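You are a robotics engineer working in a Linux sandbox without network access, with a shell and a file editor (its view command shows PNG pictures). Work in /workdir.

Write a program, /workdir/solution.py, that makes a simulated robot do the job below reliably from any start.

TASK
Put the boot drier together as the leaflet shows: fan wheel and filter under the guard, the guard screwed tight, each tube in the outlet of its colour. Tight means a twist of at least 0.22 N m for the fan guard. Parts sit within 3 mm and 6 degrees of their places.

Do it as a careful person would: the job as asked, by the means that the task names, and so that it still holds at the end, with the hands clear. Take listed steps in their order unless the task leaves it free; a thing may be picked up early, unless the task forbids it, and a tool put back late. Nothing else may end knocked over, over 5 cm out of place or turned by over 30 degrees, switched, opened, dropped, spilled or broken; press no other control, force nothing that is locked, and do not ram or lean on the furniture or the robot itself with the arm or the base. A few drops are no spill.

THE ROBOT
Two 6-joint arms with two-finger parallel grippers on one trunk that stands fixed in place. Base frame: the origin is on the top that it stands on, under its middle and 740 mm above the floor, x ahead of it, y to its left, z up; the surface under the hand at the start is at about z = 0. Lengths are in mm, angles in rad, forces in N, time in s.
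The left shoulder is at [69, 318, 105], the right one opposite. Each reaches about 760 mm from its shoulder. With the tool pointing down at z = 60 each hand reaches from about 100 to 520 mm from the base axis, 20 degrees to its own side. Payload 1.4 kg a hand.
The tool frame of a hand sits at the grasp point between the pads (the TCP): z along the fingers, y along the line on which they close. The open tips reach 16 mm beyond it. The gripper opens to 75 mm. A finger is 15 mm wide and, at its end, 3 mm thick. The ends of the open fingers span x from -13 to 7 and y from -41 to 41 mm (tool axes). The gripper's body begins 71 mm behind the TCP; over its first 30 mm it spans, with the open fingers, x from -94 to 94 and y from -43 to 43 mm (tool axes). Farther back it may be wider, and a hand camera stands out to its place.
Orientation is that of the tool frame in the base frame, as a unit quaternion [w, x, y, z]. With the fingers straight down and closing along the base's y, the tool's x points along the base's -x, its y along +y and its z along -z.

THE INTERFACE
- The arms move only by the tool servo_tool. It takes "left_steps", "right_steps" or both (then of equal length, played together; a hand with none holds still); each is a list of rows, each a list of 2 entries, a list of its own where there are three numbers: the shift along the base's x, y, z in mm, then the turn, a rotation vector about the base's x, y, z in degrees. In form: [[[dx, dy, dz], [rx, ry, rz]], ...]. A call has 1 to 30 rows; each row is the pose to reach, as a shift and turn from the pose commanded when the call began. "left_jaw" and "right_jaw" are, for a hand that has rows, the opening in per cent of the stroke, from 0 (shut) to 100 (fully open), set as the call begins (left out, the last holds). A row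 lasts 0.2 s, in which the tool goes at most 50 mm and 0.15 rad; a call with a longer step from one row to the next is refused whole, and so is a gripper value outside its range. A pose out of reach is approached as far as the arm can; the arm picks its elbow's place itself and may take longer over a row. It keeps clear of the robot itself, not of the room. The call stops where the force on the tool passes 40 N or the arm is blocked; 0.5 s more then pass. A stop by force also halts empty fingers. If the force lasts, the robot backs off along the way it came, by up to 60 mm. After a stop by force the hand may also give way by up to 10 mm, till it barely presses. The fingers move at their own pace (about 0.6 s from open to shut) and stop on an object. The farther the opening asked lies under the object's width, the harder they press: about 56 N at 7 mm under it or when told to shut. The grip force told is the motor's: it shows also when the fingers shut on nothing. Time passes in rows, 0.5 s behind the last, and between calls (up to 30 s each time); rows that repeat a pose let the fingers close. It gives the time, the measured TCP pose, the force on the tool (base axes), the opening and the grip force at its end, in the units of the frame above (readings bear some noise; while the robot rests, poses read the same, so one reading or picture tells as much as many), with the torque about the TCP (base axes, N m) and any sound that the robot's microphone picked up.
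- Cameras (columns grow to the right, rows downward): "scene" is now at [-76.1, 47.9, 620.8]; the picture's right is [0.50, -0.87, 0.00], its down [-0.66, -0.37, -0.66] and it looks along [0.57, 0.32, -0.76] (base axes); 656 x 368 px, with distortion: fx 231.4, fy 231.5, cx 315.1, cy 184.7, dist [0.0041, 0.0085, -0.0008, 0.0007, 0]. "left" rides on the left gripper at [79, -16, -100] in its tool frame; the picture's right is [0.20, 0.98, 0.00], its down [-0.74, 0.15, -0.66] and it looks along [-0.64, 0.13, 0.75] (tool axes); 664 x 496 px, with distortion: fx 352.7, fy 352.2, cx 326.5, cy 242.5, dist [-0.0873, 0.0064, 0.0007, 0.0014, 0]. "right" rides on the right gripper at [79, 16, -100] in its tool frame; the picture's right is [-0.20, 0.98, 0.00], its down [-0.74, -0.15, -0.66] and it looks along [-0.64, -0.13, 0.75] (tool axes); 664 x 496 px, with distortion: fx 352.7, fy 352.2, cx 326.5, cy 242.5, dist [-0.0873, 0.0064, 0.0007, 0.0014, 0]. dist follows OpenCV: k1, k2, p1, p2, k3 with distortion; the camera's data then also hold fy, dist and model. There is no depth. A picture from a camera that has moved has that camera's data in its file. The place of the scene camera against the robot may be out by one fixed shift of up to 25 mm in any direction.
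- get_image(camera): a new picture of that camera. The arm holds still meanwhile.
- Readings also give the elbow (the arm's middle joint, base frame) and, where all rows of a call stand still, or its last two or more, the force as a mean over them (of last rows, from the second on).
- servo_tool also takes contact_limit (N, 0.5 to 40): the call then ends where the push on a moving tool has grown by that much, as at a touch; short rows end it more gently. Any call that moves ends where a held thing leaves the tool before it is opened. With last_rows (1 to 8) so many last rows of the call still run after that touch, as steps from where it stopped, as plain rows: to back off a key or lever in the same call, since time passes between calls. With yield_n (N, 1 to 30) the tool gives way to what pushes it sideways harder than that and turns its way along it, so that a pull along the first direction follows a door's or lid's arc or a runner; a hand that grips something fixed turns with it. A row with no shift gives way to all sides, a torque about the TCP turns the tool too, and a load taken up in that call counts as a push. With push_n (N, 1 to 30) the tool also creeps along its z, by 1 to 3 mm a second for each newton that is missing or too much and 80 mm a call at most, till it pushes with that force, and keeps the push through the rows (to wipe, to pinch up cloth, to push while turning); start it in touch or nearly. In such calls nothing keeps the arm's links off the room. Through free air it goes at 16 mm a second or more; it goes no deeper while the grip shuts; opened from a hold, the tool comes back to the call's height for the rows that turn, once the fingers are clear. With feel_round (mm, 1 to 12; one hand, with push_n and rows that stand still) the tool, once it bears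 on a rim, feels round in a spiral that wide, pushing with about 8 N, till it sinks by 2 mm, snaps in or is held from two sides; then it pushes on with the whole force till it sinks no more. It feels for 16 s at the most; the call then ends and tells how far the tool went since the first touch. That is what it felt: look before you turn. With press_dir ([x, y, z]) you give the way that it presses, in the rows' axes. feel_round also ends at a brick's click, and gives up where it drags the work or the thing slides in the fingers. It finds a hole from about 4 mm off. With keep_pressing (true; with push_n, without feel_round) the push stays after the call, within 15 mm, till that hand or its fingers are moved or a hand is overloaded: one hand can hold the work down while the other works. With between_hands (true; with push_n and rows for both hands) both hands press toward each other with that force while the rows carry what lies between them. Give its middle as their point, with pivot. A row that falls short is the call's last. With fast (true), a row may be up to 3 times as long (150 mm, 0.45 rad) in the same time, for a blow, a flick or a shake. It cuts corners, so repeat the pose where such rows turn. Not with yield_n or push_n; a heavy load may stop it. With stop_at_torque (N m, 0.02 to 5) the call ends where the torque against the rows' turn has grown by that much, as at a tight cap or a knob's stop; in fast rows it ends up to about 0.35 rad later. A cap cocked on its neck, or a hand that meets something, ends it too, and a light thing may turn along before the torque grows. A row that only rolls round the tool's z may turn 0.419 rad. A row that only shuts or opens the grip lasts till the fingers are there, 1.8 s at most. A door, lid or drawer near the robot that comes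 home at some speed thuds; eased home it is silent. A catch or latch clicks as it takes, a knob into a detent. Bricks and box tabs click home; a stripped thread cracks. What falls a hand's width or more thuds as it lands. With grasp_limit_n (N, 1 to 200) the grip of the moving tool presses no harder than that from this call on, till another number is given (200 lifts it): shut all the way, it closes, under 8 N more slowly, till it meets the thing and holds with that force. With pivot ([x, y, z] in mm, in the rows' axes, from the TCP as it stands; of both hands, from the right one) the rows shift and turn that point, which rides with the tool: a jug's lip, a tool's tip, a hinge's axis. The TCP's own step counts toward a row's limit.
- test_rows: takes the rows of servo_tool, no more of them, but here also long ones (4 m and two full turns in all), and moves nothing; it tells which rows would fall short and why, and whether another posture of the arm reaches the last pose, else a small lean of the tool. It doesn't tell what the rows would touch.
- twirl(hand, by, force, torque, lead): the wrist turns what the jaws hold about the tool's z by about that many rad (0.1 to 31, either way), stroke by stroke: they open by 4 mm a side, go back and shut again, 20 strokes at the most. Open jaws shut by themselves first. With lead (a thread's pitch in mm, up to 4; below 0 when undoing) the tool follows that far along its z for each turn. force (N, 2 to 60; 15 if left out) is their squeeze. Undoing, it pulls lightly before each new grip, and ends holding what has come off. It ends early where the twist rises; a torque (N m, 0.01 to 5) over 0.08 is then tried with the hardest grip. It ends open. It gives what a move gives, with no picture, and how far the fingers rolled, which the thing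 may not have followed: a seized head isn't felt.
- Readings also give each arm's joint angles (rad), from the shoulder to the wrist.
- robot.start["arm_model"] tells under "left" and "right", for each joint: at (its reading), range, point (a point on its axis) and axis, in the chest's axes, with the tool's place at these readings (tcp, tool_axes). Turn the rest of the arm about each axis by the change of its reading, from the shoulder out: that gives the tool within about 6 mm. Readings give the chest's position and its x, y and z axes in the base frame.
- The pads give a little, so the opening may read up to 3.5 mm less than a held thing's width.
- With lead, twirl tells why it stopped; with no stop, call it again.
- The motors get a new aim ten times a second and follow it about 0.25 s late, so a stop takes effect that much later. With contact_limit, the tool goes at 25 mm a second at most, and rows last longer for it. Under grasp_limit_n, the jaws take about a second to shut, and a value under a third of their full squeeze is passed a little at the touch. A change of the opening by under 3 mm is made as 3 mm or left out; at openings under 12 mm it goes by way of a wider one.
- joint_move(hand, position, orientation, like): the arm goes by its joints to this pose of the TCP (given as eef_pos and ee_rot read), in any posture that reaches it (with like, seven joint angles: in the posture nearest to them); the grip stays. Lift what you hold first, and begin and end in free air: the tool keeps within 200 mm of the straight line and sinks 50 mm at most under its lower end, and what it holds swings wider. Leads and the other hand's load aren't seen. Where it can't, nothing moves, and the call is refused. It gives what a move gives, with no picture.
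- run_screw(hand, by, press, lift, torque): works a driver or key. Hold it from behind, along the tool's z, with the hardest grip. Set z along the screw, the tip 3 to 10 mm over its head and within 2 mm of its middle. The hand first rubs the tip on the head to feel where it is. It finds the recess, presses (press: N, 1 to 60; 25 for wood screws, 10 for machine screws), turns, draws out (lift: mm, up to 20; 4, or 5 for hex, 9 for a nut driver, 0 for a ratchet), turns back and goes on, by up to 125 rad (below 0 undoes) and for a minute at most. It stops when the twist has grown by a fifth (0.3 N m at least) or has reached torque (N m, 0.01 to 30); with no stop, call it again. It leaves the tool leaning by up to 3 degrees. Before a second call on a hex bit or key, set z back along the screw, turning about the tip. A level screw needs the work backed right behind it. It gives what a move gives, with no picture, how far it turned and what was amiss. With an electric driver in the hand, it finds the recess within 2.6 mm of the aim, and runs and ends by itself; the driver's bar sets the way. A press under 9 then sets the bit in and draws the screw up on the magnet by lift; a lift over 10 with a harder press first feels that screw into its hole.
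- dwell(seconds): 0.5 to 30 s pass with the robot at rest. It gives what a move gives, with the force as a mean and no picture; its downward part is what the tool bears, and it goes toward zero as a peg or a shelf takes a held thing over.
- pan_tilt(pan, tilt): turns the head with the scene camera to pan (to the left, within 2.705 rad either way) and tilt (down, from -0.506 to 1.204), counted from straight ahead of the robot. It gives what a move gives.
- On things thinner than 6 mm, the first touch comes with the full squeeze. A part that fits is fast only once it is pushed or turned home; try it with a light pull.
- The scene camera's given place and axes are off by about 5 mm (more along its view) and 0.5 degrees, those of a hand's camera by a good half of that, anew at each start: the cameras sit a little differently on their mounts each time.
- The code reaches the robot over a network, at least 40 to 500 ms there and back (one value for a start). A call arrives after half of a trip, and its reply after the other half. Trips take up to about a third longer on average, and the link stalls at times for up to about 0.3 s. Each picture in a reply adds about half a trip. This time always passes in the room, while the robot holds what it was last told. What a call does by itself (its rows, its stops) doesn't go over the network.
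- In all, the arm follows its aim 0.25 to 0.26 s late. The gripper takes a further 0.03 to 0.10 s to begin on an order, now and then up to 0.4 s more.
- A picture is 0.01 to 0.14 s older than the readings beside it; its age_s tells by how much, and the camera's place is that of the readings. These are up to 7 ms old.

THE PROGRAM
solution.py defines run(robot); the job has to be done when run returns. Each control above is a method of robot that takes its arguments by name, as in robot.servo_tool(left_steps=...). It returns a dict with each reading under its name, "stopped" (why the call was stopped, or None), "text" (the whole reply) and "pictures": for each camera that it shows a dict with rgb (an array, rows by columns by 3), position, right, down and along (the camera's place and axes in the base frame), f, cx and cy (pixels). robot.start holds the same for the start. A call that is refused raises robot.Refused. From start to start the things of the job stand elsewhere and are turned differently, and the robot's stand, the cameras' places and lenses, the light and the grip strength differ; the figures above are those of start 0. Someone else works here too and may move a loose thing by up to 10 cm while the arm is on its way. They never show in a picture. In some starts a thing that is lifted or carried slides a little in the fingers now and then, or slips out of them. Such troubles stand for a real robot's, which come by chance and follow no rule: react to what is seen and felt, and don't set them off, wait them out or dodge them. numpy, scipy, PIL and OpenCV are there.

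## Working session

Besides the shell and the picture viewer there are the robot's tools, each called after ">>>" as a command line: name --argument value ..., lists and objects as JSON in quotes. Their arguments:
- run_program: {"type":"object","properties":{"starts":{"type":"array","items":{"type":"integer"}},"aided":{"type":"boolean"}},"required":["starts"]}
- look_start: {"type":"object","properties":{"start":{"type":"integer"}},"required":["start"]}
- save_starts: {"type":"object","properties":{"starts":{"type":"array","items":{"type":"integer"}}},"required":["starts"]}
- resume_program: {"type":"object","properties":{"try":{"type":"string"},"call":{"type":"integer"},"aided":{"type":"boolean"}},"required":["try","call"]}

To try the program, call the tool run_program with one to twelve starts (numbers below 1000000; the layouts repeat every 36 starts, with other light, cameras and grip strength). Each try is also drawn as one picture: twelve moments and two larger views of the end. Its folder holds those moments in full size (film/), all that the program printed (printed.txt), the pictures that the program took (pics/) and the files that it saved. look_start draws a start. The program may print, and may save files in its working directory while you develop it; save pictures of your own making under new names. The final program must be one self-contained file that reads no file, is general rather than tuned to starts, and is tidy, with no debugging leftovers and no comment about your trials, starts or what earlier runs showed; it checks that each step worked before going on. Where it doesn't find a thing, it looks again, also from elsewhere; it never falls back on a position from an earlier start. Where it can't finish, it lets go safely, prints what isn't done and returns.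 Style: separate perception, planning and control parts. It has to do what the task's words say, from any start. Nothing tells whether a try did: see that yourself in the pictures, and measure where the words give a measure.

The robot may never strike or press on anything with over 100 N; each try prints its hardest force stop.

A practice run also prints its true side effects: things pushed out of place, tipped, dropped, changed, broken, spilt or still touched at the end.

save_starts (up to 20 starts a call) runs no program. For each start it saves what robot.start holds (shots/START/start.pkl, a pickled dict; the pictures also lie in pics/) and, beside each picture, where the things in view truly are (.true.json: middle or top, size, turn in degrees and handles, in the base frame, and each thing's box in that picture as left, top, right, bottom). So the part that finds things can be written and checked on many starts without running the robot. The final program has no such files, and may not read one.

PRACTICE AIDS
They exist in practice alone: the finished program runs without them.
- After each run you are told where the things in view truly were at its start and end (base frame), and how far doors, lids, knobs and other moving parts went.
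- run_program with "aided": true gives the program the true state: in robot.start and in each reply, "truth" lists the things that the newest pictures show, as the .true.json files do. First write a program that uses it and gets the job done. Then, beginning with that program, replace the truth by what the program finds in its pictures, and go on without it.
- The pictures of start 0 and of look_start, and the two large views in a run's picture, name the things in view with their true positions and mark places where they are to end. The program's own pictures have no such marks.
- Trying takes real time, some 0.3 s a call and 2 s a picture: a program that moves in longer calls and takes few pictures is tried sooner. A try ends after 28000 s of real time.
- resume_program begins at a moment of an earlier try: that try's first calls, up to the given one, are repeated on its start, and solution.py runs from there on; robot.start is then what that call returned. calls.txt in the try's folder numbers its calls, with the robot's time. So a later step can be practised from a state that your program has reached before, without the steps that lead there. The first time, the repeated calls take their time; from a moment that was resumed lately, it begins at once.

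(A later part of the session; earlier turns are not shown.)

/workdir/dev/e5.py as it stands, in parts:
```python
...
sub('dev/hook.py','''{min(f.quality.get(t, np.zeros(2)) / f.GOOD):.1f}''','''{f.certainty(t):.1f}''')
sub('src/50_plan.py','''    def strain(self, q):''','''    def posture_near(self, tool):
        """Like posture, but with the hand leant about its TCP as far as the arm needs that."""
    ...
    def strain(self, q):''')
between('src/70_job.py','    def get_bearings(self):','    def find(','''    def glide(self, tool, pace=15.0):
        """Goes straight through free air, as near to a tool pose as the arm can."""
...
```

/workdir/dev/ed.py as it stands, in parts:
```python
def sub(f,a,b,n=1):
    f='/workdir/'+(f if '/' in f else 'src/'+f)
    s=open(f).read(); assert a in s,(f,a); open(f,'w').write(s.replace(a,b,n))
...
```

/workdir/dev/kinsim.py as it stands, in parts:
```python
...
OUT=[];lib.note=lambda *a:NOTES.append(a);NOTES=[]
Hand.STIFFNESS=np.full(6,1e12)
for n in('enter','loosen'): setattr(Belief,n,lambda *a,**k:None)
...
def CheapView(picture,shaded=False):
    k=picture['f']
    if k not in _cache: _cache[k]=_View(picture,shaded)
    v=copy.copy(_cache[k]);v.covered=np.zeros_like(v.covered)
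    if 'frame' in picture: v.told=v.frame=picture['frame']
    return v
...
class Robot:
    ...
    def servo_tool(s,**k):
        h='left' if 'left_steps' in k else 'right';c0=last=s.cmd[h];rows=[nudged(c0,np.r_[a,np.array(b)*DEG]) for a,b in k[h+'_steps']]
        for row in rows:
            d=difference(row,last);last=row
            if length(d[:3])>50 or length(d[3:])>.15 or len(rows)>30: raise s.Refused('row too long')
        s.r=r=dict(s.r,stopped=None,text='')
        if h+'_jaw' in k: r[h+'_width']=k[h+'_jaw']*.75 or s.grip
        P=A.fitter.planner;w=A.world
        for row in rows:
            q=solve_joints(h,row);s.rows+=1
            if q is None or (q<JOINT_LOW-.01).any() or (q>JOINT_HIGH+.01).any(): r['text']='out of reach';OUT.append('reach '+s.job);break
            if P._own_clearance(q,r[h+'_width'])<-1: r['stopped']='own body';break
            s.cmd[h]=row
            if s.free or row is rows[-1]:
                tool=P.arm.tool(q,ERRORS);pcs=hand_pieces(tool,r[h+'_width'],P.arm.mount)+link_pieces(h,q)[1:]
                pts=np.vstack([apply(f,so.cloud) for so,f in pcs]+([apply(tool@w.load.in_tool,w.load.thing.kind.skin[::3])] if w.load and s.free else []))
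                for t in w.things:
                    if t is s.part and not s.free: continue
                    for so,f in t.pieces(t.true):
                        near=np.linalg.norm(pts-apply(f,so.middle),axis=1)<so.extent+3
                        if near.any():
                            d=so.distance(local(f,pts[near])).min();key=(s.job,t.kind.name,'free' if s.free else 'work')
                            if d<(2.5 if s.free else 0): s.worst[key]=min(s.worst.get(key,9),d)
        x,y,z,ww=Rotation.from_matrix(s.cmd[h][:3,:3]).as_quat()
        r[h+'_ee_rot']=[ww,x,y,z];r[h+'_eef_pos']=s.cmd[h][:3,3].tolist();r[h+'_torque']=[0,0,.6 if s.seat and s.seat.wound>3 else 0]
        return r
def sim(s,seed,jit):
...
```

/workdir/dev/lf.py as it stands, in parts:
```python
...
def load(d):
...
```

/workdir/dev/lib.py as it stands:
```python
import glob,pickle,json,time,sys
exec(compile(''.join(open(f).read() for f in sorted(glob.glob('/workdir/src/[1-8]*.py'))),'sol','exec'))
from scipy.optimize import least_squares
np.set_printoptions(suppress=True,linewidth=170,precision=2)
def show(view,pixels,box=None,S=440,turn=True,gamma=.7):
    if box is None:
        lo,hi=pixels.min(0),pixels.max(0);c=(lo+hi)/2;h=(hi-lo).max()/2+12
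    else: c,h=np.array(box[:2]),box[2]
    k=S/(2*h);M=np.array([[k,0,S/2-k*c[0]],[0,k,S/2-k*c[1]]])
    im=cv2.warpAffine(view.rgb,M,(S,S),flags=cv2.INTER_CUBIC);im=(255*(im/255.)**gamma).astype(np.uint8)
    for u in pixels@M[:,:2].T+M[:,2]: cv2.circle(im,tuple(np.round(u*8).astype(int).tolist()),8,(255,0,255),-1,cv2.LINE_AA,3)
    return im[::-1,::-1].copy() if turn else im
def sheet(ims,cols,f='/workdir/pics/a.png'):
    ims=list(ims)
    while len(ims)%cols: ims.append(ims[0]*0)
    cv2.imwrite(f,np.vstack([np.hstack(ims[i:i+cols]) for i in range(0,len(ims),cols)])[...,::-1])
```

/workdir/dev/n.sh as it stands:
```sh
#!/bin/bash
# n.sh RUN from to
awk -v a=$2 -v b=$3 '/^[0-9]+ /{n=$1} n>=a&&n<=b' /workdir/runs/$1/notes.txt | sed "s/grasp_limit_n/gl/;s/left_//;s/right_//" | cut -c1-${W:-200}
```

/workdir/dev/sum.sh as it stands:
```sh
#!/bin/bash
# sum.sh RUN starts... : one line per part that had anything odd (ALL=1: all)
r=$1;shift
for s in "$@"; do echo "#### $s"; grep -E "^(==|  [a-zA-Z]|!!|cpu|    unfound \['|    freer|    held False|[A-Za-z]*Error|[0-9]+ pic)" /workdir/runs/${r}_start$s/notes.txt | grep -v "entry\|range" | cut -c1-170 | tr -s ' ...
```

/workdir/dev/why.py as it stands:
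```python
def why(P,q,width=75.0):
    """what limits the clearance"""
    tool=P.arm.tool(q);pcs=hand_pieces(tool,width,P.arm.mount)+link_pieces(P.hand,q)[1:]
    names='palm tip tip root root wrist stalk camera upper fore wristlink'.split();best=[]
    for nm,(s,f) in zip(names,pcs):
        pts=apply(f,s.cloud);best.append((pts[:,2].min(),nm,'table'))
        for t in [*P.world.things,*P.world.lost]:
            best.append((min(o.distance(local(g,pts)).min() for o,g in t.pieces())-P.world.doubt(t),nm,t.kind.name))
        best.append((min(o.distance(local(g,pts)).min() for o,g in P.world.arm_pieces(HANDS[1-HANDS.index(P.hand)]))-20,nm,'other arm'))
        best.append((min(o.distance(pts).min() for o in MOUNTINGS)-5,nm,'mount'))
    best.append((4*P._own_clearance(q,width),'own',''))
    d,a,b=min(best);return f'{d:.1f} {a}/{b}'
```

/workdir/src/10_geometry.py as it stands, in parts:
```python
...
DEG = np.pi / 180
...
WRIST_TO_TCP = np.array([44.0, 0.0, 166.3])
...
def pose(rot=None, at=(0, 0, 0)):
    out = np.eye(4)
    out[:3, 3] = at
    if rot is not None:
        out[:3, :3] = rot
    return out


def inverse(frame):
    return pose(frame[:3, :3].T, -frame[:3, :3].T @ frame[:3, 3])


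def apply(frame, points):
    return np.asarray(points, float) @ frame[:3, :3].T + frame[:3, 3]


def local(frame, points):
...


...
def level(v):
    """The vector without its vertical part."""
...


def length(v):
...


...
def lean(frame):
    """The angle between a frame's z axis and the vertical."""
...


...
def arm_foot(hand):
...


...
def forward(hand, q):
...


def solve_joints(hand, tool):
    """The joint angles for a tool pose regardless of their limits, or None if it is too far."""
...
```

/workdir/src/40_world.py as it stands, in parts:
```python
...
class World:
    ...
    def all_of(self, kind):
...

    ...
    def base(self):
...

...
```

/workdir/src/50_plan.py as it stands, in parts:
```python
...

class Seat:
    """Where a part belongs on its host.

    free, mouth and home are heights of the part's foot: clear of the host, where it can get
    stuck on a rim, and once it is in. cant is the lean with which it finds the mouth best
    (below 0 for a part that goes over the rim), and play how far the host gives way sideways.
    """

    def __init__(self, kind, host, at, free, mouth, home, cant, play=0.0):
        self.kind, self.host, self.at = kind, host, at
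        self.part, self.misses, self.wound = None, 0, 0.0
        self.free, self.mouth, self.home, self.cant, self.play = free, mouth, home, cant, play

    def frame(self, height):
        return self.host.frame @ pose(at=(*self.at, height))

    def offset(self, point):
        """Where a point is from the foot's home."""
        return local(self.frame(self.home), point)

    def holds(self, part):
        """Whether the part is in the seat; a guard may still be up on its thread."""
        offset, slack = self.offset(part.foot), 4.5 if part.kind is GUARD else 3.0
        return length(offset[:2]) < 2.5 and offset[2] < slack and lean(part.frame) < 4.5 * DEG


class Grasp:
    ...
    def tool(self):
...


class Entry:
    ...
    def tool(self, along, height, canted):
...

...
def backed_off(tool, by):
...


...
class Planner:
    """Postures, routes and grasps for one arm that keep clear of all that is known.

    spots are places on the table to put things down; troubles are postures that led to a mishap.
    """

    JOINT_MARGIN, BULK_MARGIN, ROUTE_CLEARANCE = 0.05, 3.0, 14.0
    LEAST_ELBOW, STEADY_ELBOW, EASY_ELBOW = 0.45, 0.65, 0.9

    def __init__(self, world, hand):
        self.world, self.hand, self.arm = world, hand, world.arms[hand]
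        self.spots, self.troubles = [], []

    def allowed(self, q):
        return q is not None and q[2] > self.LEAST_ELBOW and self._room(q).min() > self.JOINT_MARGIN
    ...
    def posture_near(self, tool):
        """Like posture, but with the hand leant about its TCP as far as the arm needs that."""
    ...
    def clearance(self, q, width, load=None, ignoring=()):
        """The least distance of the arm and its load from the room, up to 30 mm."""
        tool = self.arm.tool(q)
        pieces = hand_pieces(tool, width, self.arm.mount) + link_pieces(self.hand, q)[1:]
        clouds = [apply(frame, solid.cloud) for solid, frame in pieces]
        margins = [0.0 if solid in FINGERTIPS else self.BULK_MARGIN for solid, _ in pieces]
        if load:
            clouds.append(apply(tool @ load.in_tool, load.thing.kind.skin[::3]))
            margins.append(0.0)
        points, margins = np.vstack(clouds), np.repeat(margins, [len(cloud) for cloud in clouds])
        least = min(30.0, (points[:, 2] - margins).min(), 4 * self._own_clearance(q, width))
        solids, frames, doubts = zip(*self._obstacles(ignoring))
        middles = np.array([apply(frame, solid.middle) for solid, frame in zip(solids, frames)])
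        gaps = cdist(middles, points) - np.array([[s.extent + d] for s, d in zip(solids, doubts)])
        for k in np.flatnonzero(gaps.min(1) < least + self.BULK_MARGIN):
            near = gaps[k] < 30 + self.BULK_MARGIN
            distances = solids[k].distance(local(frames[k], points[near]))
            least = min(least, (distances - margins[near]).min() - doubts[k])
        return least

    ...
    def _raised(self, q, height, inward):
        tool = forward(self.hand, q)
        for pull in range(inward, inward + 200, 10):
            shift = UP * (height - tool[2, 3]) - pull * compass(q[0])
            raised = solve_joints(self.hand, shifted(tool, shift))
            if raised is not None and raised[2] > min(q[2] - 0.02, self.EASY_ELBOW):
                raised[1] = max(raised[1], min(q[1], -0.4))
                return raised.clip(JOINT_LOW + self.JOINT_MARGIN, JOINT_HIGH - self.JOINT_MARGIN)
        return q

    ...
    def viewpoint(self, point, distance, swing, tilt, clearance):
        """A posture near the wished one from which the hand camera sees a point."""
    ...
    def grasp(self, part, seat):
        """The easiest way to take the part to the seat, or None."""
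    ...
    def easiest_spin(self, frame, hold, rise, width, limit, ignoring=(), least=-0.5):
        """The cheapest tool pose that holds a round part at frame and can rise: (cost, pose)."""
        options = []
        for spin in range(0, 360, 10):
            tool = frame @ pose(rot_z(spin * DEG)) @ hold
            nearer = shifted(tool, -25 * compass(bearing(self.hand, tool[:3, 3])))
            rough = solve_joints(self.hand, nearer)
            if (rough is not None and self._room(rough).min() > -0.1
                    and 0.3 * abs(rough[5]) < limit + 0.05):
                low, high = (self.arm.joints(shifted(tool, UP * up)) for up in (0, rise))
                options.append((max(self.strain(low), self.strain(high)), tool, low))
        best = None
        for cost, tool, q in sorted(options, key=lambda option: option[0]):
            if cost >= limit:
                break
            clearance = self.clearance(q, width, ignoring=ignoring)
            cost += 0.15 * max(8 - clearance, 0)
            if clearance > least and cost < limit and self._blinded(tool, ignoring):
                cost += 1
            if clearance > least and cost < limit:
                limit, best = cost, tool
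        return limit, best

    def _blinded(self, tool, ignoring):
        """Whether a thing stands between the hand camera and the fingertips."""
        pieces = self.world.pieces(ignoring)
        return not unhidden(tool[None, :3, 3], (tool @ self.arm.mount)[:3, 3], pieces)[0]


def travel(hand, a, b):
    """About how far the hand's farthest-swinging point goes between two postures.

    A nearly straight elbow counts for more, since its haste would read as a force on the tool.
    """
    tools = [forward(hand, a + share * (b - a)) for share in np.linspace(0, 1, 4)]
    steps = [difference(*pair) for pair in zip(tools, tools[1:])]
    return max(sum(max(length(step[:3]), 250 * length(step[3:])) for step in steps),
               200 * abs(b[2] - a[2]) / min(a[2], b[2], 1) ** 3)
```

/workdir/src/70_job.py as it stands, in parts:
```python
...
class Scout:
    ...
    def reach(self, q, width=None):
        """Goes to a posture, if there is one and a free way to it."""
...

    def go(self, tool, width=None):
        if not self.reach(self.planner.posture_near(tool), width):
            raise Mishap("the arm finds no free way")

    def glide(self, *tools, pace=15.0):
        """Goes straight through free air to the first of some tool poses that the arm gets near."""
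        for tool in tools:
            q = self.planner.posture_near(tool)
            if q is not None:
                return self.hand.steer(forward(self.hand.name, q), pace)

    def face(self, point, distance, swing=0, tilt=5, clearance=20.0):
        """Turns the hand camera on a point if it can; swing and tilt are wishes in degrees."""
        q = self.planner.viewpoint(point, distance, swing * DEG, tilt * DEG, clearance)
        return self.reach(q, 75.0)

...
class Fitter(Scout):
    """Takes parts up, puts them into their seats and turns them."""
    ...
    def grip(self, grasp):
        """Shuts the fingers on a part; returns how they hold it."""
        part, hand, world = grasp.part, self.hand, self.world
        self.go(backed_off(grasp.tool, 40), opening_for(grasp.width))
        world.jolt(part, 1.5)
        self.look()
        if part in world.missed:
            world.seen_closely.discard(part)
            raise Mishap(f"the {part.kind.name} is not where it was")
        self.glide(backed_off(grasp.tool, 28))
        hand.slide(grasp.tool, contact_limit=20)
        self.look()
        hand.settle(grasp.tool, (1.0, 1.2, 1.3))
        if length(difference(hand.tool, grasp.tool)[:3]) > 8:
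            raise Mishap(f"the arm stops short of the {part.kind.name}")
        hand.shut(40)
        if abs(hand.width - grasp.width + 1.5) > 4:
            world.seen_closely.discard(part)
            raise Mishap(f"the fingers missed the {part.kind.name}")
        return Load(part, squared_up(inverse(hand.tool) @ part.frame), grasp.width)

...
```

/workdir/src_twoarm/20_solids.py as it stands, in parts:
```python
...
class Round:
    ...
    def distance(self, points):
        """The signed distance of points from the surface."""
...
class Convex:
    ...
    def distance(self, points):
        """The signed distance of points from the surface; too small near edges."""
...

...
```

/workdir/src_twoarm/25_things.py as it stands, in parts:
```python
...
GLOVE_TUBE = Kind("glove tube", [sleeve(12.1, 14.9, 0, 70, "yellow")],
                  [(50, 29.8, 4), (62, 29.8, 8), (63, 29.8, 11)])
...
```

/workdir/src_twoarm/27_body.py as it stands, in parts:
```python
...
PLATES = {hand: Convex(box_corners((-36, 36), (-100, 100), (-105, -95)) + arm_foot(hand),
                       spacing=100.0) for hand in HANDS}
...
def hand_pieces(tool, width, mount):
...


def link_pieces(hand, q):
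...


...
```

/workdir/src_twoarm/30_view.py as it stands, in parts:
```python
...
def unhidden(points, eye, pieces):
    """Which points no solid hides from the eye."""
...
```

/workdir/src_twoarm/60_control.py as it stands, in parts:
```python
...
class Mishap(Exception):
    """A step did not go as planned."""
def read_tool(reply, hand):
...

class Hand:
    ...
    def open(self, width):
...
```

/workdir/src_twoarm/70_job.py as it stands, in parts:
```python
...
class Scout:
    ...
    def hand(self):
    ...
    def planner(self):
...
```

```bash
cd /workdir/dev; sed -i 's/^Hand.STIFFNESS=/lib._errors=lib._true=lambda *a:""\nHand.STIFFNESS=/' kinsim.py; export OMP_NUM_THREADS=1 OPENBLAS_NUM_THREADS=1; (python kinsim.py "[8,0,1]" 0 & python kinsim.py "[18,13,25]" 0; wait)
```

```text
Traceback (most recent call last):
  File "/workdir/dev/kinsim.py", line 118, in sim
    try: A.run()
         ~~~~~^^
  File "sol", line 2487, in run
  File "sol", line 2457, in assemble
  File "sol", line 2440, in fill
  File "sol", line 2386, in persist
  File "sol", line 2412, in put_in
  File "sol", line 2171, in fetch
  File "sol", line 2135, in find
  File "sol", line 2148, in _likely_spots
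  File "sol", line 1417, in sightings
  File "sol", line 1408, in _without_decoys
AttributeError: 'NoneType' object has no attribute 'covered'

18 l 53s 166 noview start x2; !!start:the hand cannot get at the fan wheel
Stopped because the fan guard was askew on its thread. Not done: charcoal pot, charcoal pot, glove tube, glove tube, boot tube, boot tube, glove nozzle, glove nozzle, boot nozzle, boot nozzle, tightening the guard.
13 l 24s 1749 !!fan guard:the fan guard was askew on its thread x7
Stopped because the hand camera does not find the blower base. Not done: fan wheel, air filter, fan guard, charcoal pot, charcoal pot, glove tube, glove tube, boot tube, boot tube, glove nozzle, glove nozzle, boot nozzle, boot nozzle, tightening the guard.
25 r 43s 1048 !!start:the hand camera does not find the blower x7
Stopped because the hand cannot get at the fan wheel. Not done: fan wheel, air filter, fan guard, charcoal pot, charcoal pot, glove tube, glove tube, boot tube, boot tube, glove nozzle, glove nozzle, boot nozzle, boot nozzle, tightening the guard.
8 l 184s 226 !!start:the hand cannot get at the fan wheel x7
Stopped because the fan guard was askew on its thread. Not done: charcoal pot, charcoal pot, glove tube, glove tube, boot tube, boot tube, glove nozzle, glove nozzle, boot nozzle, boot nozzle, tightening the guard.
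0 l 23s 1747 !!fan guard:the fan guard was askew on its thread x7
Stopped because the fan guard was askew on its thread. Not done: charcoal pot, charcoal pot, glove tube, glove tube, boot tube, boot tube, glove nozzle, glove nozzle, boot nozzle, boot nozzle, tightening the guard.
1 l 23s 1761 !!fan guard:the fan guard was askew on its thread x7
```

```bash
cd /workdir/dev; sed -i "s/k=picture\['f'\]/k=id(picture['rgb'])/; s/s.seat.wound>3/s.seat.wound>9.2/" kinsim.py; export OMP_NUM_THREADS=1 OPENBLAS_NUM_THREADS=1; (python kinsim.py "[8,0,1]" 0 & python kinsim.py "[18,13,25]" 0; wait)
```

```text
Stopped because a move was refused: row too long. Not done: glove nozzle, glove nozzle, boot nozzle, boot nozzle.
18 l 31s 1218 !!glove nozzle:a move was refused: row too long x7
13 l 30s 1657 
Stopped because the arm finds no free way. Not done: boot tube, boot tube, glove nozzle, glove nozzle, boot nozzle, boot nozzle.
8 l 62s 927 !!boot tube:the arm finds no free way x7
25 r 28s 1666 
0 l 29s 1607 
1 l 30s 1631 
```

```bash
cd /workdir/dev; cat > ks.sh <<'E'
#!/bin/bash
# ks.sh SEED JITTER [layouts]
export OMP_NUM_THREADS=1 OPENBLAS_NUM_THREADS=1; L=${3:-"list(range(36))"}
python kinsim.py "$L[0::2]" $1 $2 > /tmp/ks_a.txt 2>&1 & python kinsim.py "$L[1::2]" $1 $2 > /tmp/ks_b.txt 2>&1; wait
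cat /tmp/ks_a.txt /tmp/ks_b.txt | cut -c1-330 | sed 's/Not done.*//' | grep -vE '^[0-9]+ [lr] [0-9]+s [0-9]+ *$'; echo "done $(cat /tmp/ks_a.txt /tmp/ks_b.txt | grep -cE '^[0-9]+ [lr] ')"
E
chmod +x ks.sh; timeout 575 ./ks.sh 0 0 "[s for s in range(36) if s not in (8,0,1,18,13,25,34)]"
```

```text
done 29
```

```bash
cd /workdir/dev; cat > k1.py <<'E'
import sys;sys.argv+=['stop']
import kinsim as K
from kinsim import *
G=[];_g=Fitter.grip
def g(s,gr): G.append(gr);return _g(s,gr)
Fitter.grip=g
K.sim(8,0,0);A=K.A;P=A.fitter.planner;gr=G[-1];w=A.world
print('foot',gr.part.foot,'cost',gr.cost,'tilt',180-lean(gr.in_part)/DEG,'h',gr.in_part[2,3],'base',w.base.foot,[t.foot for t in w.all_of(GLOVE_TUBE)])
for b in(0,10,20,30,40,60,80):
    q=P.posture_near(backed_off(gr.tool,b));print(b,q,why(P,q,48),why(P,q,75),(P.arm.tool(q)@P.arm.mount)[:3,3])
q=P.posture_near(backed_off(gr.tool,40));z=forward(P.hand,q)[2,3];print(A.fitter.hand.width)
for inward in(0,70):
  for rise in(25,80,170):
    r=P._raised(q,z+rise,inward);print(inward,rise,r,[why(P,q+s*(r-q),75) for s in(.1,.3,.6,1)])
E
python k1.py
```

```text
8 l 26s 903 !!boot tube:the arm finds no free way
foot [750.14 345.15  10.  ] cost 0.9950074669100823 tilt 65.0 h 66.6904730469628 base [431. 233.   0.] [array([549.65, 313.47,  45.  ]), array([350.53, 114.35,  45.  ])]
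0 [ 0.01  0.99  0.95  0.06 -0.25 -0.04] 9.4 tip/boot tube 10.3 fore/glove tube [633.   291.73  47.41]
10 [ 0.01  0.94  1.    0.05 -0.25 -0.04] 9.1 tip/boot tube 11.3 camera/blower base [626.3  289.68  54.55]
20 [ 0.    0.9   1.05  0.04 -0.26 -0.04] 9.1 tip/boot tube 10.0 camera/blower base [619.6  287.63  61.68]
30 [ 0.    0.87  1.09  0.04 -0.26 -0.05] 9.9 camera/blower base 9.9 camera/blower base [612.9  285.59  68.81]
40 [-0.    0.83  1.13  0.04 -0.26 -0.05] 3.9 stalk/glove tube 3.9 stalk/glove tube [606.2  283.54  75.95]
60 [-0.01  0.76  1.2   0.04 -0.27 -0.05] -0.9 stalk/glove tube -0.9 stalk/glove tube [592.79 279.44  90.22]
80 [-0.02  0.69  1.26  0.05 -0.28 -0.06] 1.1 stalk/glove tube 1.1 stalk/glove tube [579.39 275.34 104.48]
75.0
0 25 [-0.    0.81  1.05  0.13 -0.26 -0.05] ['4.0 stalk/glove tube', '4.1 stalk/glove tube', '4.1 stalk/glove tube', '3.8 stalk/glove tube']
0 80 [-0.    0.77  0.91  0.31 -0.26 -0.05] ['3.8 stalk/glove tube', '2.9 stalk/glove tube', '15.9 camera/glove tube', '27.1 camera/glove tube']
0 170 [-0.    0.54  0.92  0.53 -0.26 -0.05] ['0.3 stalk/glove tube', '13.1 camera/glove tube', '45.2 camera/glove tube', '51.9 upper/mount']
70 25 [-0.    0.51  1.55 -0.07 -0.26 -0.05] ['-0.9 stalk/glove tube', '-1.2 stalk/glove tube', '-0.7 stalk/glove tube', '12.1 camera/blower base']
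70 80 [-0.    0.48  1.38  0.14 -0.26 -0.05] ['-0.9 stalk/glove tube', '-1.4 stalk/glove tube', '6.3 camera/glove tube', '32.0 camera/glove tube']
70 170 [-0.    0.54  0.92  0.53 -0.26 -0.05] ['0.3 stalk/glove tube', '13.1 camera/glove tube', '45.2 camera/glove tube', '51.9 upper/mount']
```

```bash
cd /workdir/dev; cat > k2.py <<'E'
import sys;sys.argv+=['stop']
import kinsim as K
from kinsim import *
G=[];_g=Fitter.grip
def g(s,gr): G.append(gr);return _g(s,gr)
Fitter.grip=g
RR=[];_r=Planner.route
def r(s,*a): RR.append(_r(s,*a));return RR[-1]
Planner.route=r
K.sim(int(sys.argv[1]),int(sys.argv[2]),float(sys.argv[3]));A=K.A;P=A.fitter.planner;gr=G[-1];w=A.world
print('foot',gr.part.foot,'r',length((gr.part.foot-arm_foot(P.hand))[:2]),'cost',gr.cost,'tilt',180-lean(gr.in_part)/DEG,'h',gr.in_part[2,3],'load',w.load)
for R in RR[-2:]:
    for q in R or []: print(q,forward(P.hand,q)[:3,3],length((apply(forward(P.hand,q),-WRIST_TO_TCP)-arm_foot(P.hand))[:2]),why(P,q))
    print()
E
python k2.py 18 0 0; grep -n "JOINT_\|WRIST_TO" ../src/10_geometry.py | head; ./sum.sh 035 18
```

```text
18 l 31s 1141 !!glove nozzle:a move was refused: row too long
foot [ 56.63 134.06   6.  ] r 165.97465092371831 cost 1.4734419832939927 tilt 35.00000000000003 h 41.734064310022944 load <lib.Load object at 0x7f214db0fe30>
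[-1.49 -0.28  2.11  1.47  0.02 -0.3 ] [ 54.85 178.95 124.37] 187.77255980047875 25.8 root/mount
[-1.99 -0.4   2.32  1.43 -0.62 -1.83] [ 63.61 156.01  88.55] 152.03834408104686 37.5 tip/glove nozzle

[-1.89 -0.43  2.39  1.32 -0.63 -1.71] [ 77.43 153.69  74.84] 149.7154930778492 21.2 tip/glove nozzle
[ 1.25 -0.43  1.24  1.49  0.63  1.43] [187.22 487.44 397.92] 101.95761198729055 52.8 upper/mount
[ 0.01  0.06  1.    1.41 -0.05 -0.07] [395.05 308.37 324.78] 266.44135808274876 51.6 upper/nozzle holder
[ 0.01  0.39  1.34  0.74 -0.05 -0.07] [545.04 309.58 154.78] 416.4413580827487 28.0 tip/boot tube

25:JOINT_LOW = np.array([-2.5, -1.53589, 0.03491, -1.53589, -1.53589, -2.05949])
26:JOINT_HIGH = np.array([2.5, 2.05949, 3.05433, 1.53589, 1.53589, 2.05949])
27:JOINT_AXES = [2, 1, 1, 1, 0, 2]
28:WRIST_TO_TCP = np.array([44.0, 0.0, 166.3])
135:                    (rot_z(q[5]), (0, 0, 0)), (None, WRIST_TO_TCP)):
146:    wrist = apply(tool, -WRIST_TO_TCP) - arm_foot(hand)
#### 18
 bearings shift[2. 2.1] blba[0. 0.]0 le[-20. -16.]3 tubo[-2. 1.]0 noho[0. -2.]1;
@72== fan guard cost 1.39 tilt 10.00 h 18.39; sw 3.85; pr 4.26 T3.7 1; pr 3.25 T2.7 1; placed [-0.3 0.2 0.8] 0.40 T0.7 0; wound 12.91 [0.09, 0.2, 0.85, 0.8] 0.13; tightened True [-0.1 -0. -5.1] 0.80 T-5.2 0;
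@173== charcoal pot cost 0.78 tilt 20.00 h 30.58;@180 freer True 1.86 2.34; sw 0.71; pr 0.61 T0.3 1; placed [-0.7 -0.3 0.8] 1.00 T0.3 0;
@350== glove nozzle cost 1.62 tilt 15.00 h 42.76;@357!! MISHAP the arm stops short of the glove nozzle;
@357== glove nozzle cost 1.67 tilt 20.00 h 42.58;@357!! MISHAP a move was refused: row 7 steps farther than a row can; nothing moved;
@357== glove nozzle cost 1.67 tilt 20.00 h 42.58; sw 16.08; STIRRED 15.67 T15.3 0;@391!! MISHAP the glove nozzle stays on the rim; sw 9.01; pr -0.04 T-0.  0; placed [1.3 0.6 -0.1] 0.81 T-0.1 0;
```

```bash
cd /workdir/dev; ./n.sh 035_start18 350 364 | cut -c1-330; cat own.py | head -40
```

```text
350 pic left
    cam [ 0.1 -0.1  0.5] [ 0.1  0.1 -0. ] blba:1.9 botu:1.6 glno:1.7
  placed [0.4 0.5 0.4] 0.49 T[-2.6 -2.3  0.6] 0
== glove nozzle cost 1.62 tilt 15.00 h 42.76
351 servo 25r [-389.5  -98.1  -77.5] {'jaw': 66.67} t 703.50 p [124.0, 208.1, 87.4] F [0.3, -1.1, 1.5] Tz 0.05 w 50.20 g 0.00 
353 pic left
    cam [ 0.1  0.  -0.6] [-0.3  0.3 -0. ] glno:1.6[0.9 1.4 0. ] bono:1.7[0.8 1.3 0. ] bono:1.6[ 0.9  1.3 -0.1]
354 servo 1r [  1.3  -0.4 -11.2]  t 707.00 p [124.1, 207.1, 76.1] F [0.5, 0.1, 1.5] Tz 0.00 w 50.20 g 0.10 
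355 servo 2r [ -0.7  -4.7 -27.6] {'contact_limit': 20} t 708.10 p [123.8, 207.1, 75.2] F [0.6, 0.4, 1.1] Tz -0.02 w 50.20 g 0.10 left hand out of reach, approached as far as the arm can: row 1 (row 1:
357 pic left
    cam [ 0.3  0.2 -0.2] [-0.  0.  0.] glno:1.6 bono:1.6
358 servo 2r [  0.   -4.  -26.4]  t 711.50 p [123.7, 207.1, 75.1] F [0.9, 0.5, 0.5] Tz -0.03 w 50.20 g 0.10 left hand out of reach, approached as far as the arm can: row 1 (row 1: the arm would meet t
359 servo 6r [ -0.   -2.8 -18.5]  t 712.70 p [123.7, 207.1, 75.1] F [0.9, 0.7, 0.5] Tz 0.01 w 50.20 g 0.10 left hand out of reach, approached as far as the arm can: row 1 (row 1: the arm would meet th
360 servo 6r [ -0.   -2.8 -18.5]  t 713.80 p [123.7, 207.1, 75.1] F [0.6, 0.7, 0.3] Tz 0.00 w 50.20 g 0.00 left hand out of reach, approached as far as the arm can: row 1 (row 1: the arm would meet th
361 servo 6r [ -0.   -2.8 -18.5]  t 714.80 p [123.7, 207.2, 75.1] F [-0.3, -0.2, 1.0] Tz -0.01 w 50.20 g 0.10 left hand out of reach, approached as far as the arm can: row 1 (row 1: the arm would meet
362 servo 6r [ -0.   -2.9 -18.5]  t 715.90 p [123.7, 207.2, 75.0] F [-0.5, 0.3, 0.6] Tz 0.01 w 50.20 g 0.10 left hand out of reach, approached as far as the arm can: row 1 (row 1: the arm would meet t
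363 servo 6r [ -0.   -2.9 -18.4]  t 717.00 p [123.7, 207.2, 75.0] F [0.5, 0.5, 0.7] Tz -0.01 w 50.20 g 0.10 left hand out of reach, approached as far as the arm can: row 1 (row 1: the arm would meet t
!! MISHAP the arm stops short of the glove nozzle
364 servo 1r [0. 0. 0.]  t 718.10 p [123.7, 207.2, 75.0] F [-0.4, 0.6, 0.5] Tz 0.00 w 50.20 g 0.10 
from lib import *
class R: pass
import lib;lib.note=lambda *a:None
for d in sorted(glob.glob('../runs/0[12][0-9]_start*')):
    try: L=pickle.load(open(d+'/log.pkl','rb'))
    except Exception: continue
    if len(L)<200 or d<'../runs/019': continue
    st=L[0][2];h='left' if any('left_steps' in kw for _,kw,_ in L) else 'right'
    p=st['pictures'][h];tool=pose(np.array(st["arm_model"][h]["tool_axes"]).T, st[h + "_eef_pos"])
    mount=inverse(tool)@pose(np.array([p['right'],p['down'],p['along']]).T,p['position'])
    def own(tool,width):
        q=solve_joints(h,tool);out=[]
        for (solid,frame),nm in zip(hand_pieces(tool,width,mount),'palm tip tip root root wrist stalk cam'.split()):
            for (s2,f2),n2 in zip(link_pieces(h,q)[:2]+[(PLATES[h],pose())],('l0','l1','plate')):
                out.append((round(float(s2.distance(local(f2,apply(frame,solid.cloud))).min()-(2 if nm=='cam' else 12)),1),nm,n2))
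        return sorted(out)[:2]
    least=[]
    for n,(k,kw,r) in enumerate(L):
        if k!='servo_tool' or 'refused' in r: continue
        t=read_tool(r,h)
        if length((t[:3,3]-arm_foot(h))[:2])>230: continue
        o=own(t,r[h+'_width'])
        if "robot's body" in r['text']: print('  BODY',d[8:],n,o,solve_joints(h,t),r['text'].split("robot's body")[1][:30].strip())
        else: least.append((o[0],n))
    if least and min(least)[0][0]<8: print(d[8:],min(least))
```

```bash
cd /workdir/dev; python own.py | awk '/BODY/{k=$2 $4 $5; if(s[k]++) next} {print}' | cut -c1-220; python - <<'E'
import pickle
L=pickle.load(open('../runs/035_start18/log.pkl','rb'));print(L[355][2]['text'][-900:])
E
```

```text
019_start27 ((2.3, 'stalk', 'l0'), 175)
020_start25 ((7.7, 'stalk', 'l0'), 25)
020_start4 ((4.4, 'cam', 'l0'), 20)
020_start8 ((4.3, 'stalk', 'l1'), 177)
021_start42 ((4.9, 'cam', 'l0'), 18)
021_start43 ((1.9, 'stalk', 'l0'), 992)
021_start44 ((3.9, 'cam', 'l1'), 176)
021_start46 ((3.3, 'stalk', 'l0'), 233)
021_start47 ((7.4, 'cam', 'l0'), 172)
021_start60 ((6.4, 'palm', 'l1'), 299)
021_start66 ((-1.2, 'stalk', 'l0'), 171)
021_start70 ((4.8, 'root', 'l0'), 222)
023_start36 ((4.0, 'cam', 'l0'), 80)
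023_start38 ((4.1, 'cam', 'l1'), 359)
023_start43 ((4.1, 'stalk', 'l0'), 199)
023_start48 ((3.3, 'cam', 'l0'), 205)
023_start61 ((7.2, 'stalk', 'l0'), 36)
023_start63 ((2.1, 'stalk', 'l0'), 210)
023_start70 ((4.6, 'root', 'l0'), 266)
024_start100 ((5.4, 'cam', 'l1'), 212)
024_start81 ((3.6, 'cam', 'l0'), 368)
024_start87 ((4.7, 'cam', 'l1'), 213)
024_start89 ((7.6, 'cam', 'l0'), 330)
  BODY 024_start90 352 [(3.3, 'root', 'l1'), (3.6, 'root', 'l0')] [-0.83 -0.5   2.4   1.38  0.34  1.63] ; short by 8.0 mm and 0.0 rad)
  BODY 024_start90 356 [(3.2, 'root', 'l1'), (3.6, 'root', 'l0')] [-0.83 -0.5   2.4   1.38  0.34  1.63] ; short by 5.0 mm and 0.0 rad)
024_start90 ((3.3, 'cam', 'l0'), 81)
024_start92 ((6.9, 'cam', 'l1'), 178)
025_start107 ((-0.7, 'cam', 'l1'), 299)
025_start76 ((2.4, 'cam', 'l0'), 115)
026_start101 ((5.3, 'cam', 'l0'), 335)
026_start103 ((3.5, 'cam', 'l0'), 320)
026_start107 ((3.6, 'stalk', 'l0'), 276)
026_start110 ((1.7, 'stalk', 'l0'), 347)
026_start119 ((6.0, 'cam', 'l1'), 266)
026_start97 ((1.5, 'stalk', 'l0'), 50)
027_start105 ((2.7, 'cam', 'l1'), 284)
027_start107 ((4.7, 'cam', 'l0'), 267)
027_start137 ((1.8, 'cam', 'l0'), 333)
027_start139 ((6.5, 'cam', 'l0'), 299)
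027_start97 ((1.2, 'stalk', 'l0'), 51)
028_start114 ((3.0, 'cam', 'l1'), 30)
028_start133 ((7.0, 'stalk', 'l0'), 38)
029_start1008 ((5.3, 'cam', 'l0'), 83)
029_start1009 ((2.7, 'stalk', 'l1'), 207)
029_start1010 ((4.8, 'stalk', 'l0'), 370)
029_start1012 ((3.0, 'cam', 'l0'), 213)
029_start1014 ((1.1, 'cam', 'l0'), 29)
029_start1015 ((4.2, 'stalk', 'l0'), 208)
029_start1016 ((4.4, 'stalk', 'l1'), 210)
029_start1017 ((3.5, 'cam', 'l0'), 349)
029_start1018 ((2.3, 'stalk', 'l1'), 226)
029_start1019 ((7.4, 'cam', 'l0'), 199)
23.8, 207.1, 75.2]
left_ee_rot: [0.032, 0.763, 0.639, -0.089]
left_contact_force: [0.6, 0.4, 1.1]
left_torque: [0.01, 0.06, -0.02]
left_width: 50.2
left_grip_force: 0.1
left_joint angles: [0.984, -0.595, 0.0, 2.421, 1.232, 1.401, -0.756]
left_elbow: [-11.2, 406.9, 323.9]
left hand out of reach, approached as far as the arm can: row 1 (row 1: the arm would meet the robot's body; short by 13.0 mm and 0.0 rad)
right_eef_pos: [397.8, -296.7, 121.3]
right_ee_rot: [-0.013, -0.008, 1.0, 0.003]
right_contact_force: [-0.5, -0.5, -0.6]
right_torque: [-0.03, -0.01, -0.02]
right_width: 75.0
right_grip_force: 0.0
right_joint angles: [0.007, 0.457, 0.0, 1.281, 1.429, 1.566, -0.009]
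right_elbow: [196.1, -298.9, 342.0]
left joints allow a turn about the tool's z of: [0.0, 0.0]
chest position: [0.1, 0.1, 105.0]
chest axes: [[1.0, 0.0, 0.0], [0.0, 1.0, 0.0], [0.0, 0.0, 1.0]]
head pan, tilt: [0.948, 0.937]
```

```bash
cd /workdir/dev; cat > own2.py <<'E'
from lib import *
OK={};names='palm tip tip root root wrist stalk cam'.split()
for d in sorted(glob.glob('../runs/0[123][0-9]_start*')):
    try: L=pickle.load(open(d+'/log.pkl','rb'))
    except Exception: continue
    if len(L)<60: continue
    st=L[0][2];h='left' if any('left_steps' in kw for _,kw,_ in L) else 'right'
    p=st['pictures'][h];tool=pose(np.array(st["arm_model"][h]["tool_axes"]).T, st[h + "_eef_pos"])
    mount=inverse(tool)@pose(np.array([p['right'],p['down'],p['along']]).T,p['position'])
    def own(tool,width):
        q=solve_joints(h,tool);out=[]
        for (solid,frame),nm in zip(hand_pieces(tool,width,mount),names):
            for (s2,f2),n2 in zip(link_pieces(h,q)[:2]+[(PLATES[h],pose())],('l0','l1','plate')):
                pts=apply(frame,solid.cloud);dd=s2.distance(local(f2,pts));k=dd.argmin()
                out.append((round(float(dd[k]),1),nm,n2,local(tool,pts[k]).round().tolist(),local(f2,pts[k]).round().tolist(),(pts[k]-arm_foot(h)).round().tolist()))
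        return sorted(out)[:3]
    last=-99
    for n,(k,kw,r) in enumerate(L):
        if k!='servo_tool' or 'refused' in r or h+'_steps' not in kw: continue
        t=read_tool(r,h)
        if length((t[:3,3]-arm_foot(h))[:2])>230: continue
        o=own(t,r[h+'_width'])
        if "robot's body" in r['text']:
            if n-last>15: print('BODY',d[8:],h[0],n,*o[:2],solve_joints(h,t),r[h+'_width'])
            last=n
        else:
            for e in o: OK.setdefault(e[1:3],[]).append((e[0],d[8:],n,e[3],e[5]))
for k,v in OK.items(): print(k,*sorted(v)[:1])
E
python own2.py | cut -c1-300
```

```text
BODY 012_start0 l 151 (-6.2, 'cam', 'l0', [114.0, -17.0, -113.0], [49.0, -17.0, 19.0], [52.0, -1.0, 19.0]) (-2.5, 'cam', 'l1', [114.0, -17.0, -113.0], [34.0, -17.0, 9.0], [52.0, -1.0, 19.0]) [ 0.32 -0.33  2.43  0.83 -0.01 -0.01] 41.8Traceback (most recent call last):
  File "/workdir/dev/own2.py", line 8, in <module>
    p=st['pictures'][h];tool=pose(np.array(st["arm_model"][h]["tool_axes"]).T, st[h + "_eef_pos"])
      ~~~~~~~~~~~~~~^^^
KeyError: 'left'
```

```bash
cd /workdir/dev; sed -i "s/    if len(L)<60: continue/    if len(L)<60 or 'left' not in L[0][2]['pictures']: continue/" own2.py; python own2.py | cut -c1-300
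```

```text
BODY 012_start0 l 151 (-6.2, 'cam', 'l0', [114.0, -17.0, -113.0], [49.0, -17.0, 19.0], [52.0, -1.0, 19.0]) (-2.5, 'cam', 'l1', [114.0, -17.0, -113.0], [34.0, -17.0, 9.0], [52.0, -1.0, 19.0]) [ 0.32 -0.33  2.43  0.83 -0.01 -0.01] 41.8
BODY 024_start90 l 352 (15.3, 'root', 'l1', [-31.0, -41.0, -25.0], [51.0, -33.0, -23.0], [27.0, -78.0, 5.0]) (15.6, 'root', 'l0', [-44.0, -49.0, -38.0], [70.0, -40.0, 22.0], [18.0, -79.0, 22.0]) [-0.83 -0.5   2.4   1.38  0.34  1.63] 50.4
BODY 035_start18 l 355 (10.8, 'cam', 'l1', [92.0, -37.0, -109.0], [29.0, 56.0, 57.0], [53.0, 21.0, 63.0]) (17.1, 'root', 'l1', [7.0, -39.0, -37.0], [52.0, -16.0, -26.0], [30.0, -73.0, 8.0]) [-0.98 -0.6   2.42  1.23  0.17  0.76] 50.2
('cam', 'l1') (-2.6, '012_start0', 158, [114.0, -17.0, -113.0], [52.0, -1.0, 19.0])
('cam', 'l0') (-6.3, '012_start0', 158, [114.0, -17.0, -113.0], [52.0, -1.0, 19.0])
('stalk', 'l1') (14.3, '029_start1018', 226, [80.0, 22.0, -116.0], [39.0, -58.0, 46.0])
('stalk', 'l0') (10.8, '021_start66', 171, [80.0, -22.0, -116.0], [45.0, 51.0, 28.0])
('palm', 'l0') (18.9, '035_start18', 385, [-30.0, 52.0, -71.0], [46.0, -60.0, 27.0])
('root', 'l0') (13.7, '035_start18', 365, [7.0, -49.0, -56.0], [22.0, -68.0, 27.0])
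('tip', 'l1') (16.8, '024_start90', 351, [-33.0, -38.0, -16.0], [26.0, -83.0, 3.0])
('tip', 'l0') (22.5, '026_start110', 120, [6.0, 40.0, 15.0], [24.0, -74.0, -33.0])
('tip', 'plate') (24.3, '024_start88', 362, [6.0, -15.0, 15.0], [35.0, -121.0, -71.0])
('root', 'plate') (34.5, '025_start107', 305, [-94.0, -57.0, -73.0], [70.0, -56.0, -62.0])
('palm', 'l1') (18.4, '021_start60', 299, [7.0, -52.0, -71.0], [56.0, -53.0, 11.0])
('root', 'l1') (13.5, '035_start18', 365, [7.0, -44.0, -37.0], [25.0, -72.0, 8.0])
('palm', 'plate') (38.1, '025_start107', 303, [-95.0, -52.0, -73.0], [74.0, -60.0, -61.0])
('cam', 'plate') (82.5, '026_start110', 542, [105.0, -15.0, -101.0], [-102.0, -177.0, -12.0])
('wrist', 'l1') (166.1, '035_start18', 372, [-25.0, -22.0, -184.0], [-25.0, 36.0, 409.0])
```

```bash
cd /workdir; cp -r src src_035; cd dev; cat > e.py <<'E'
from ed import *
sub('50_plan.py','''        points, margins = np.vstack(clouds), np.repeat(margins, [len(cloud) for cloud in clouds])
        least =''','''        points, margins = np.vstack(clouds), np.repeat(margins, [len(cloud) for cloud in clouds])
        swinging = np.linalg.norm(points - arm_foot(self.hand), axis=1) > self.SHOULDER_RADIUS
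        points, margins = points[swinging], margins[swinging]
        least =''')
sub('50_plan.py','''    JOINT_MARGIN, BULK_MARGIN, ROUTE_CLEARANCE = 0.05, 3.0, 14.0''','''    JOINT_MARGIN, BULK_MARGIN, ROUTE_CLEARANCE, SHOULDER_RADIUS = 0.05, 3.0, 14.0, 80.0''')
sub('50_plan.py','''        for pull in range(inward, inward + 200, 10):
''','''        most = max(length(level(apply(tool, -WRIST_TO_TCP) - arm_foot(self.hand))) - 120, 0)
        for pull in np.arange(inward, inward + 200, 10).clip(max=most):
''')
sub('50_plan.py','''    return max(sum(max(length(step[:3]), 250 * length(step[3:])) for step in steps),''','''    return max(3 * max(max(length(step[:3]), 250 * length(step[3:])) for step in steps),''')
sub('50_plan.py','''            cost += 0.15 * max(8 - clearance, 0)
            if clearance > least and cost < limit and self._blinded(tool, ignoring):
                cost += 1
            if clearance > least and cost < limit:
                limit, best = cost, tool
        return limit, best

    def _blinded(self, tool, ignoring):
        """Whether a thing stands between the hand camera and the fingertips."""
        pieces = self.world.pieces(ignoring)
        return not unhidden(tool[None, :3, 3], (tool @ self.arm.mount)[:3, 3], pieces)[0]
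''','''            cost += 0.15 * max(8 - clearance, 0)
            if clearance > least and cost < limit:
                cost += self._hindrance(tool, width, ignoring)
                if cost < limit:
                    limit, best = cost, tool
        return limit, best

    def _hindrance(self, tool, width, ignoring):
        """The cost of things that narrow the way to a pose or hide the fingertips there."""
        q = self.posture_near(backed_off(tool, APPROACH))
        clearance = 0.0 if q is None else self.clearance(q, width, ignoring=ignoring)
        eye, pieces = (tool @ self.arm.mount)[:3, 3], self.world.pieces(ignoring)
        return 0.03 * max(10 - clearance, 0) ** 2 + (not unhidden(tool[None, :3, 3], eye, pieces)[0])
''')
sub('50_plan.py','''

class Seat:''','''
APPROACH = 40.0


class Seat:''')
sub('70_job.py','backed_off(grasp.tool, 40)','backed_off(grasp.tool, APPROACH)')
sub('70_job.py','''        if not self.reach(self.planner.posture_near(tool), width):
            raise Mishap("the arm finds no free way")''','''        q = self.planner.posture_near(tool)
        if not self.reach(q, width):
            self.planner.troubles += [] if q is None else [q]
            raise Mishap("the arm finds no free way")''')
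sub('70_job.py','''        q = self.planner.viewpoint(point, distance, swing * DEG, tilt * DEG, clearance)
        return self.reach(q, 75.0)''','''        postures = (self.planner.viewpoint(point, distance, swing * DEG, tilt * DEG, least)
                    for least in (clearance, 0.6 * clearance))
        return any(self.reach(q, 75.0) for q in postures)''')
E
python e.py; ./ks.sh 0 0 "[8,18,34,13]"; cat /tmp/ks_?.txt | cut -c1-60
```

```text
34 r 74s 1663 noview glove nozzle x3; noview boot nozzle x3; glove tube cost 7.0; UNCHECKED x2
done 4
8 l 40s 1686 
34 r 74s 1663 noview glove nozzle x3; noview boot nozzle x3;
18 l 46s 1648 
13 l 40s 1681 
```

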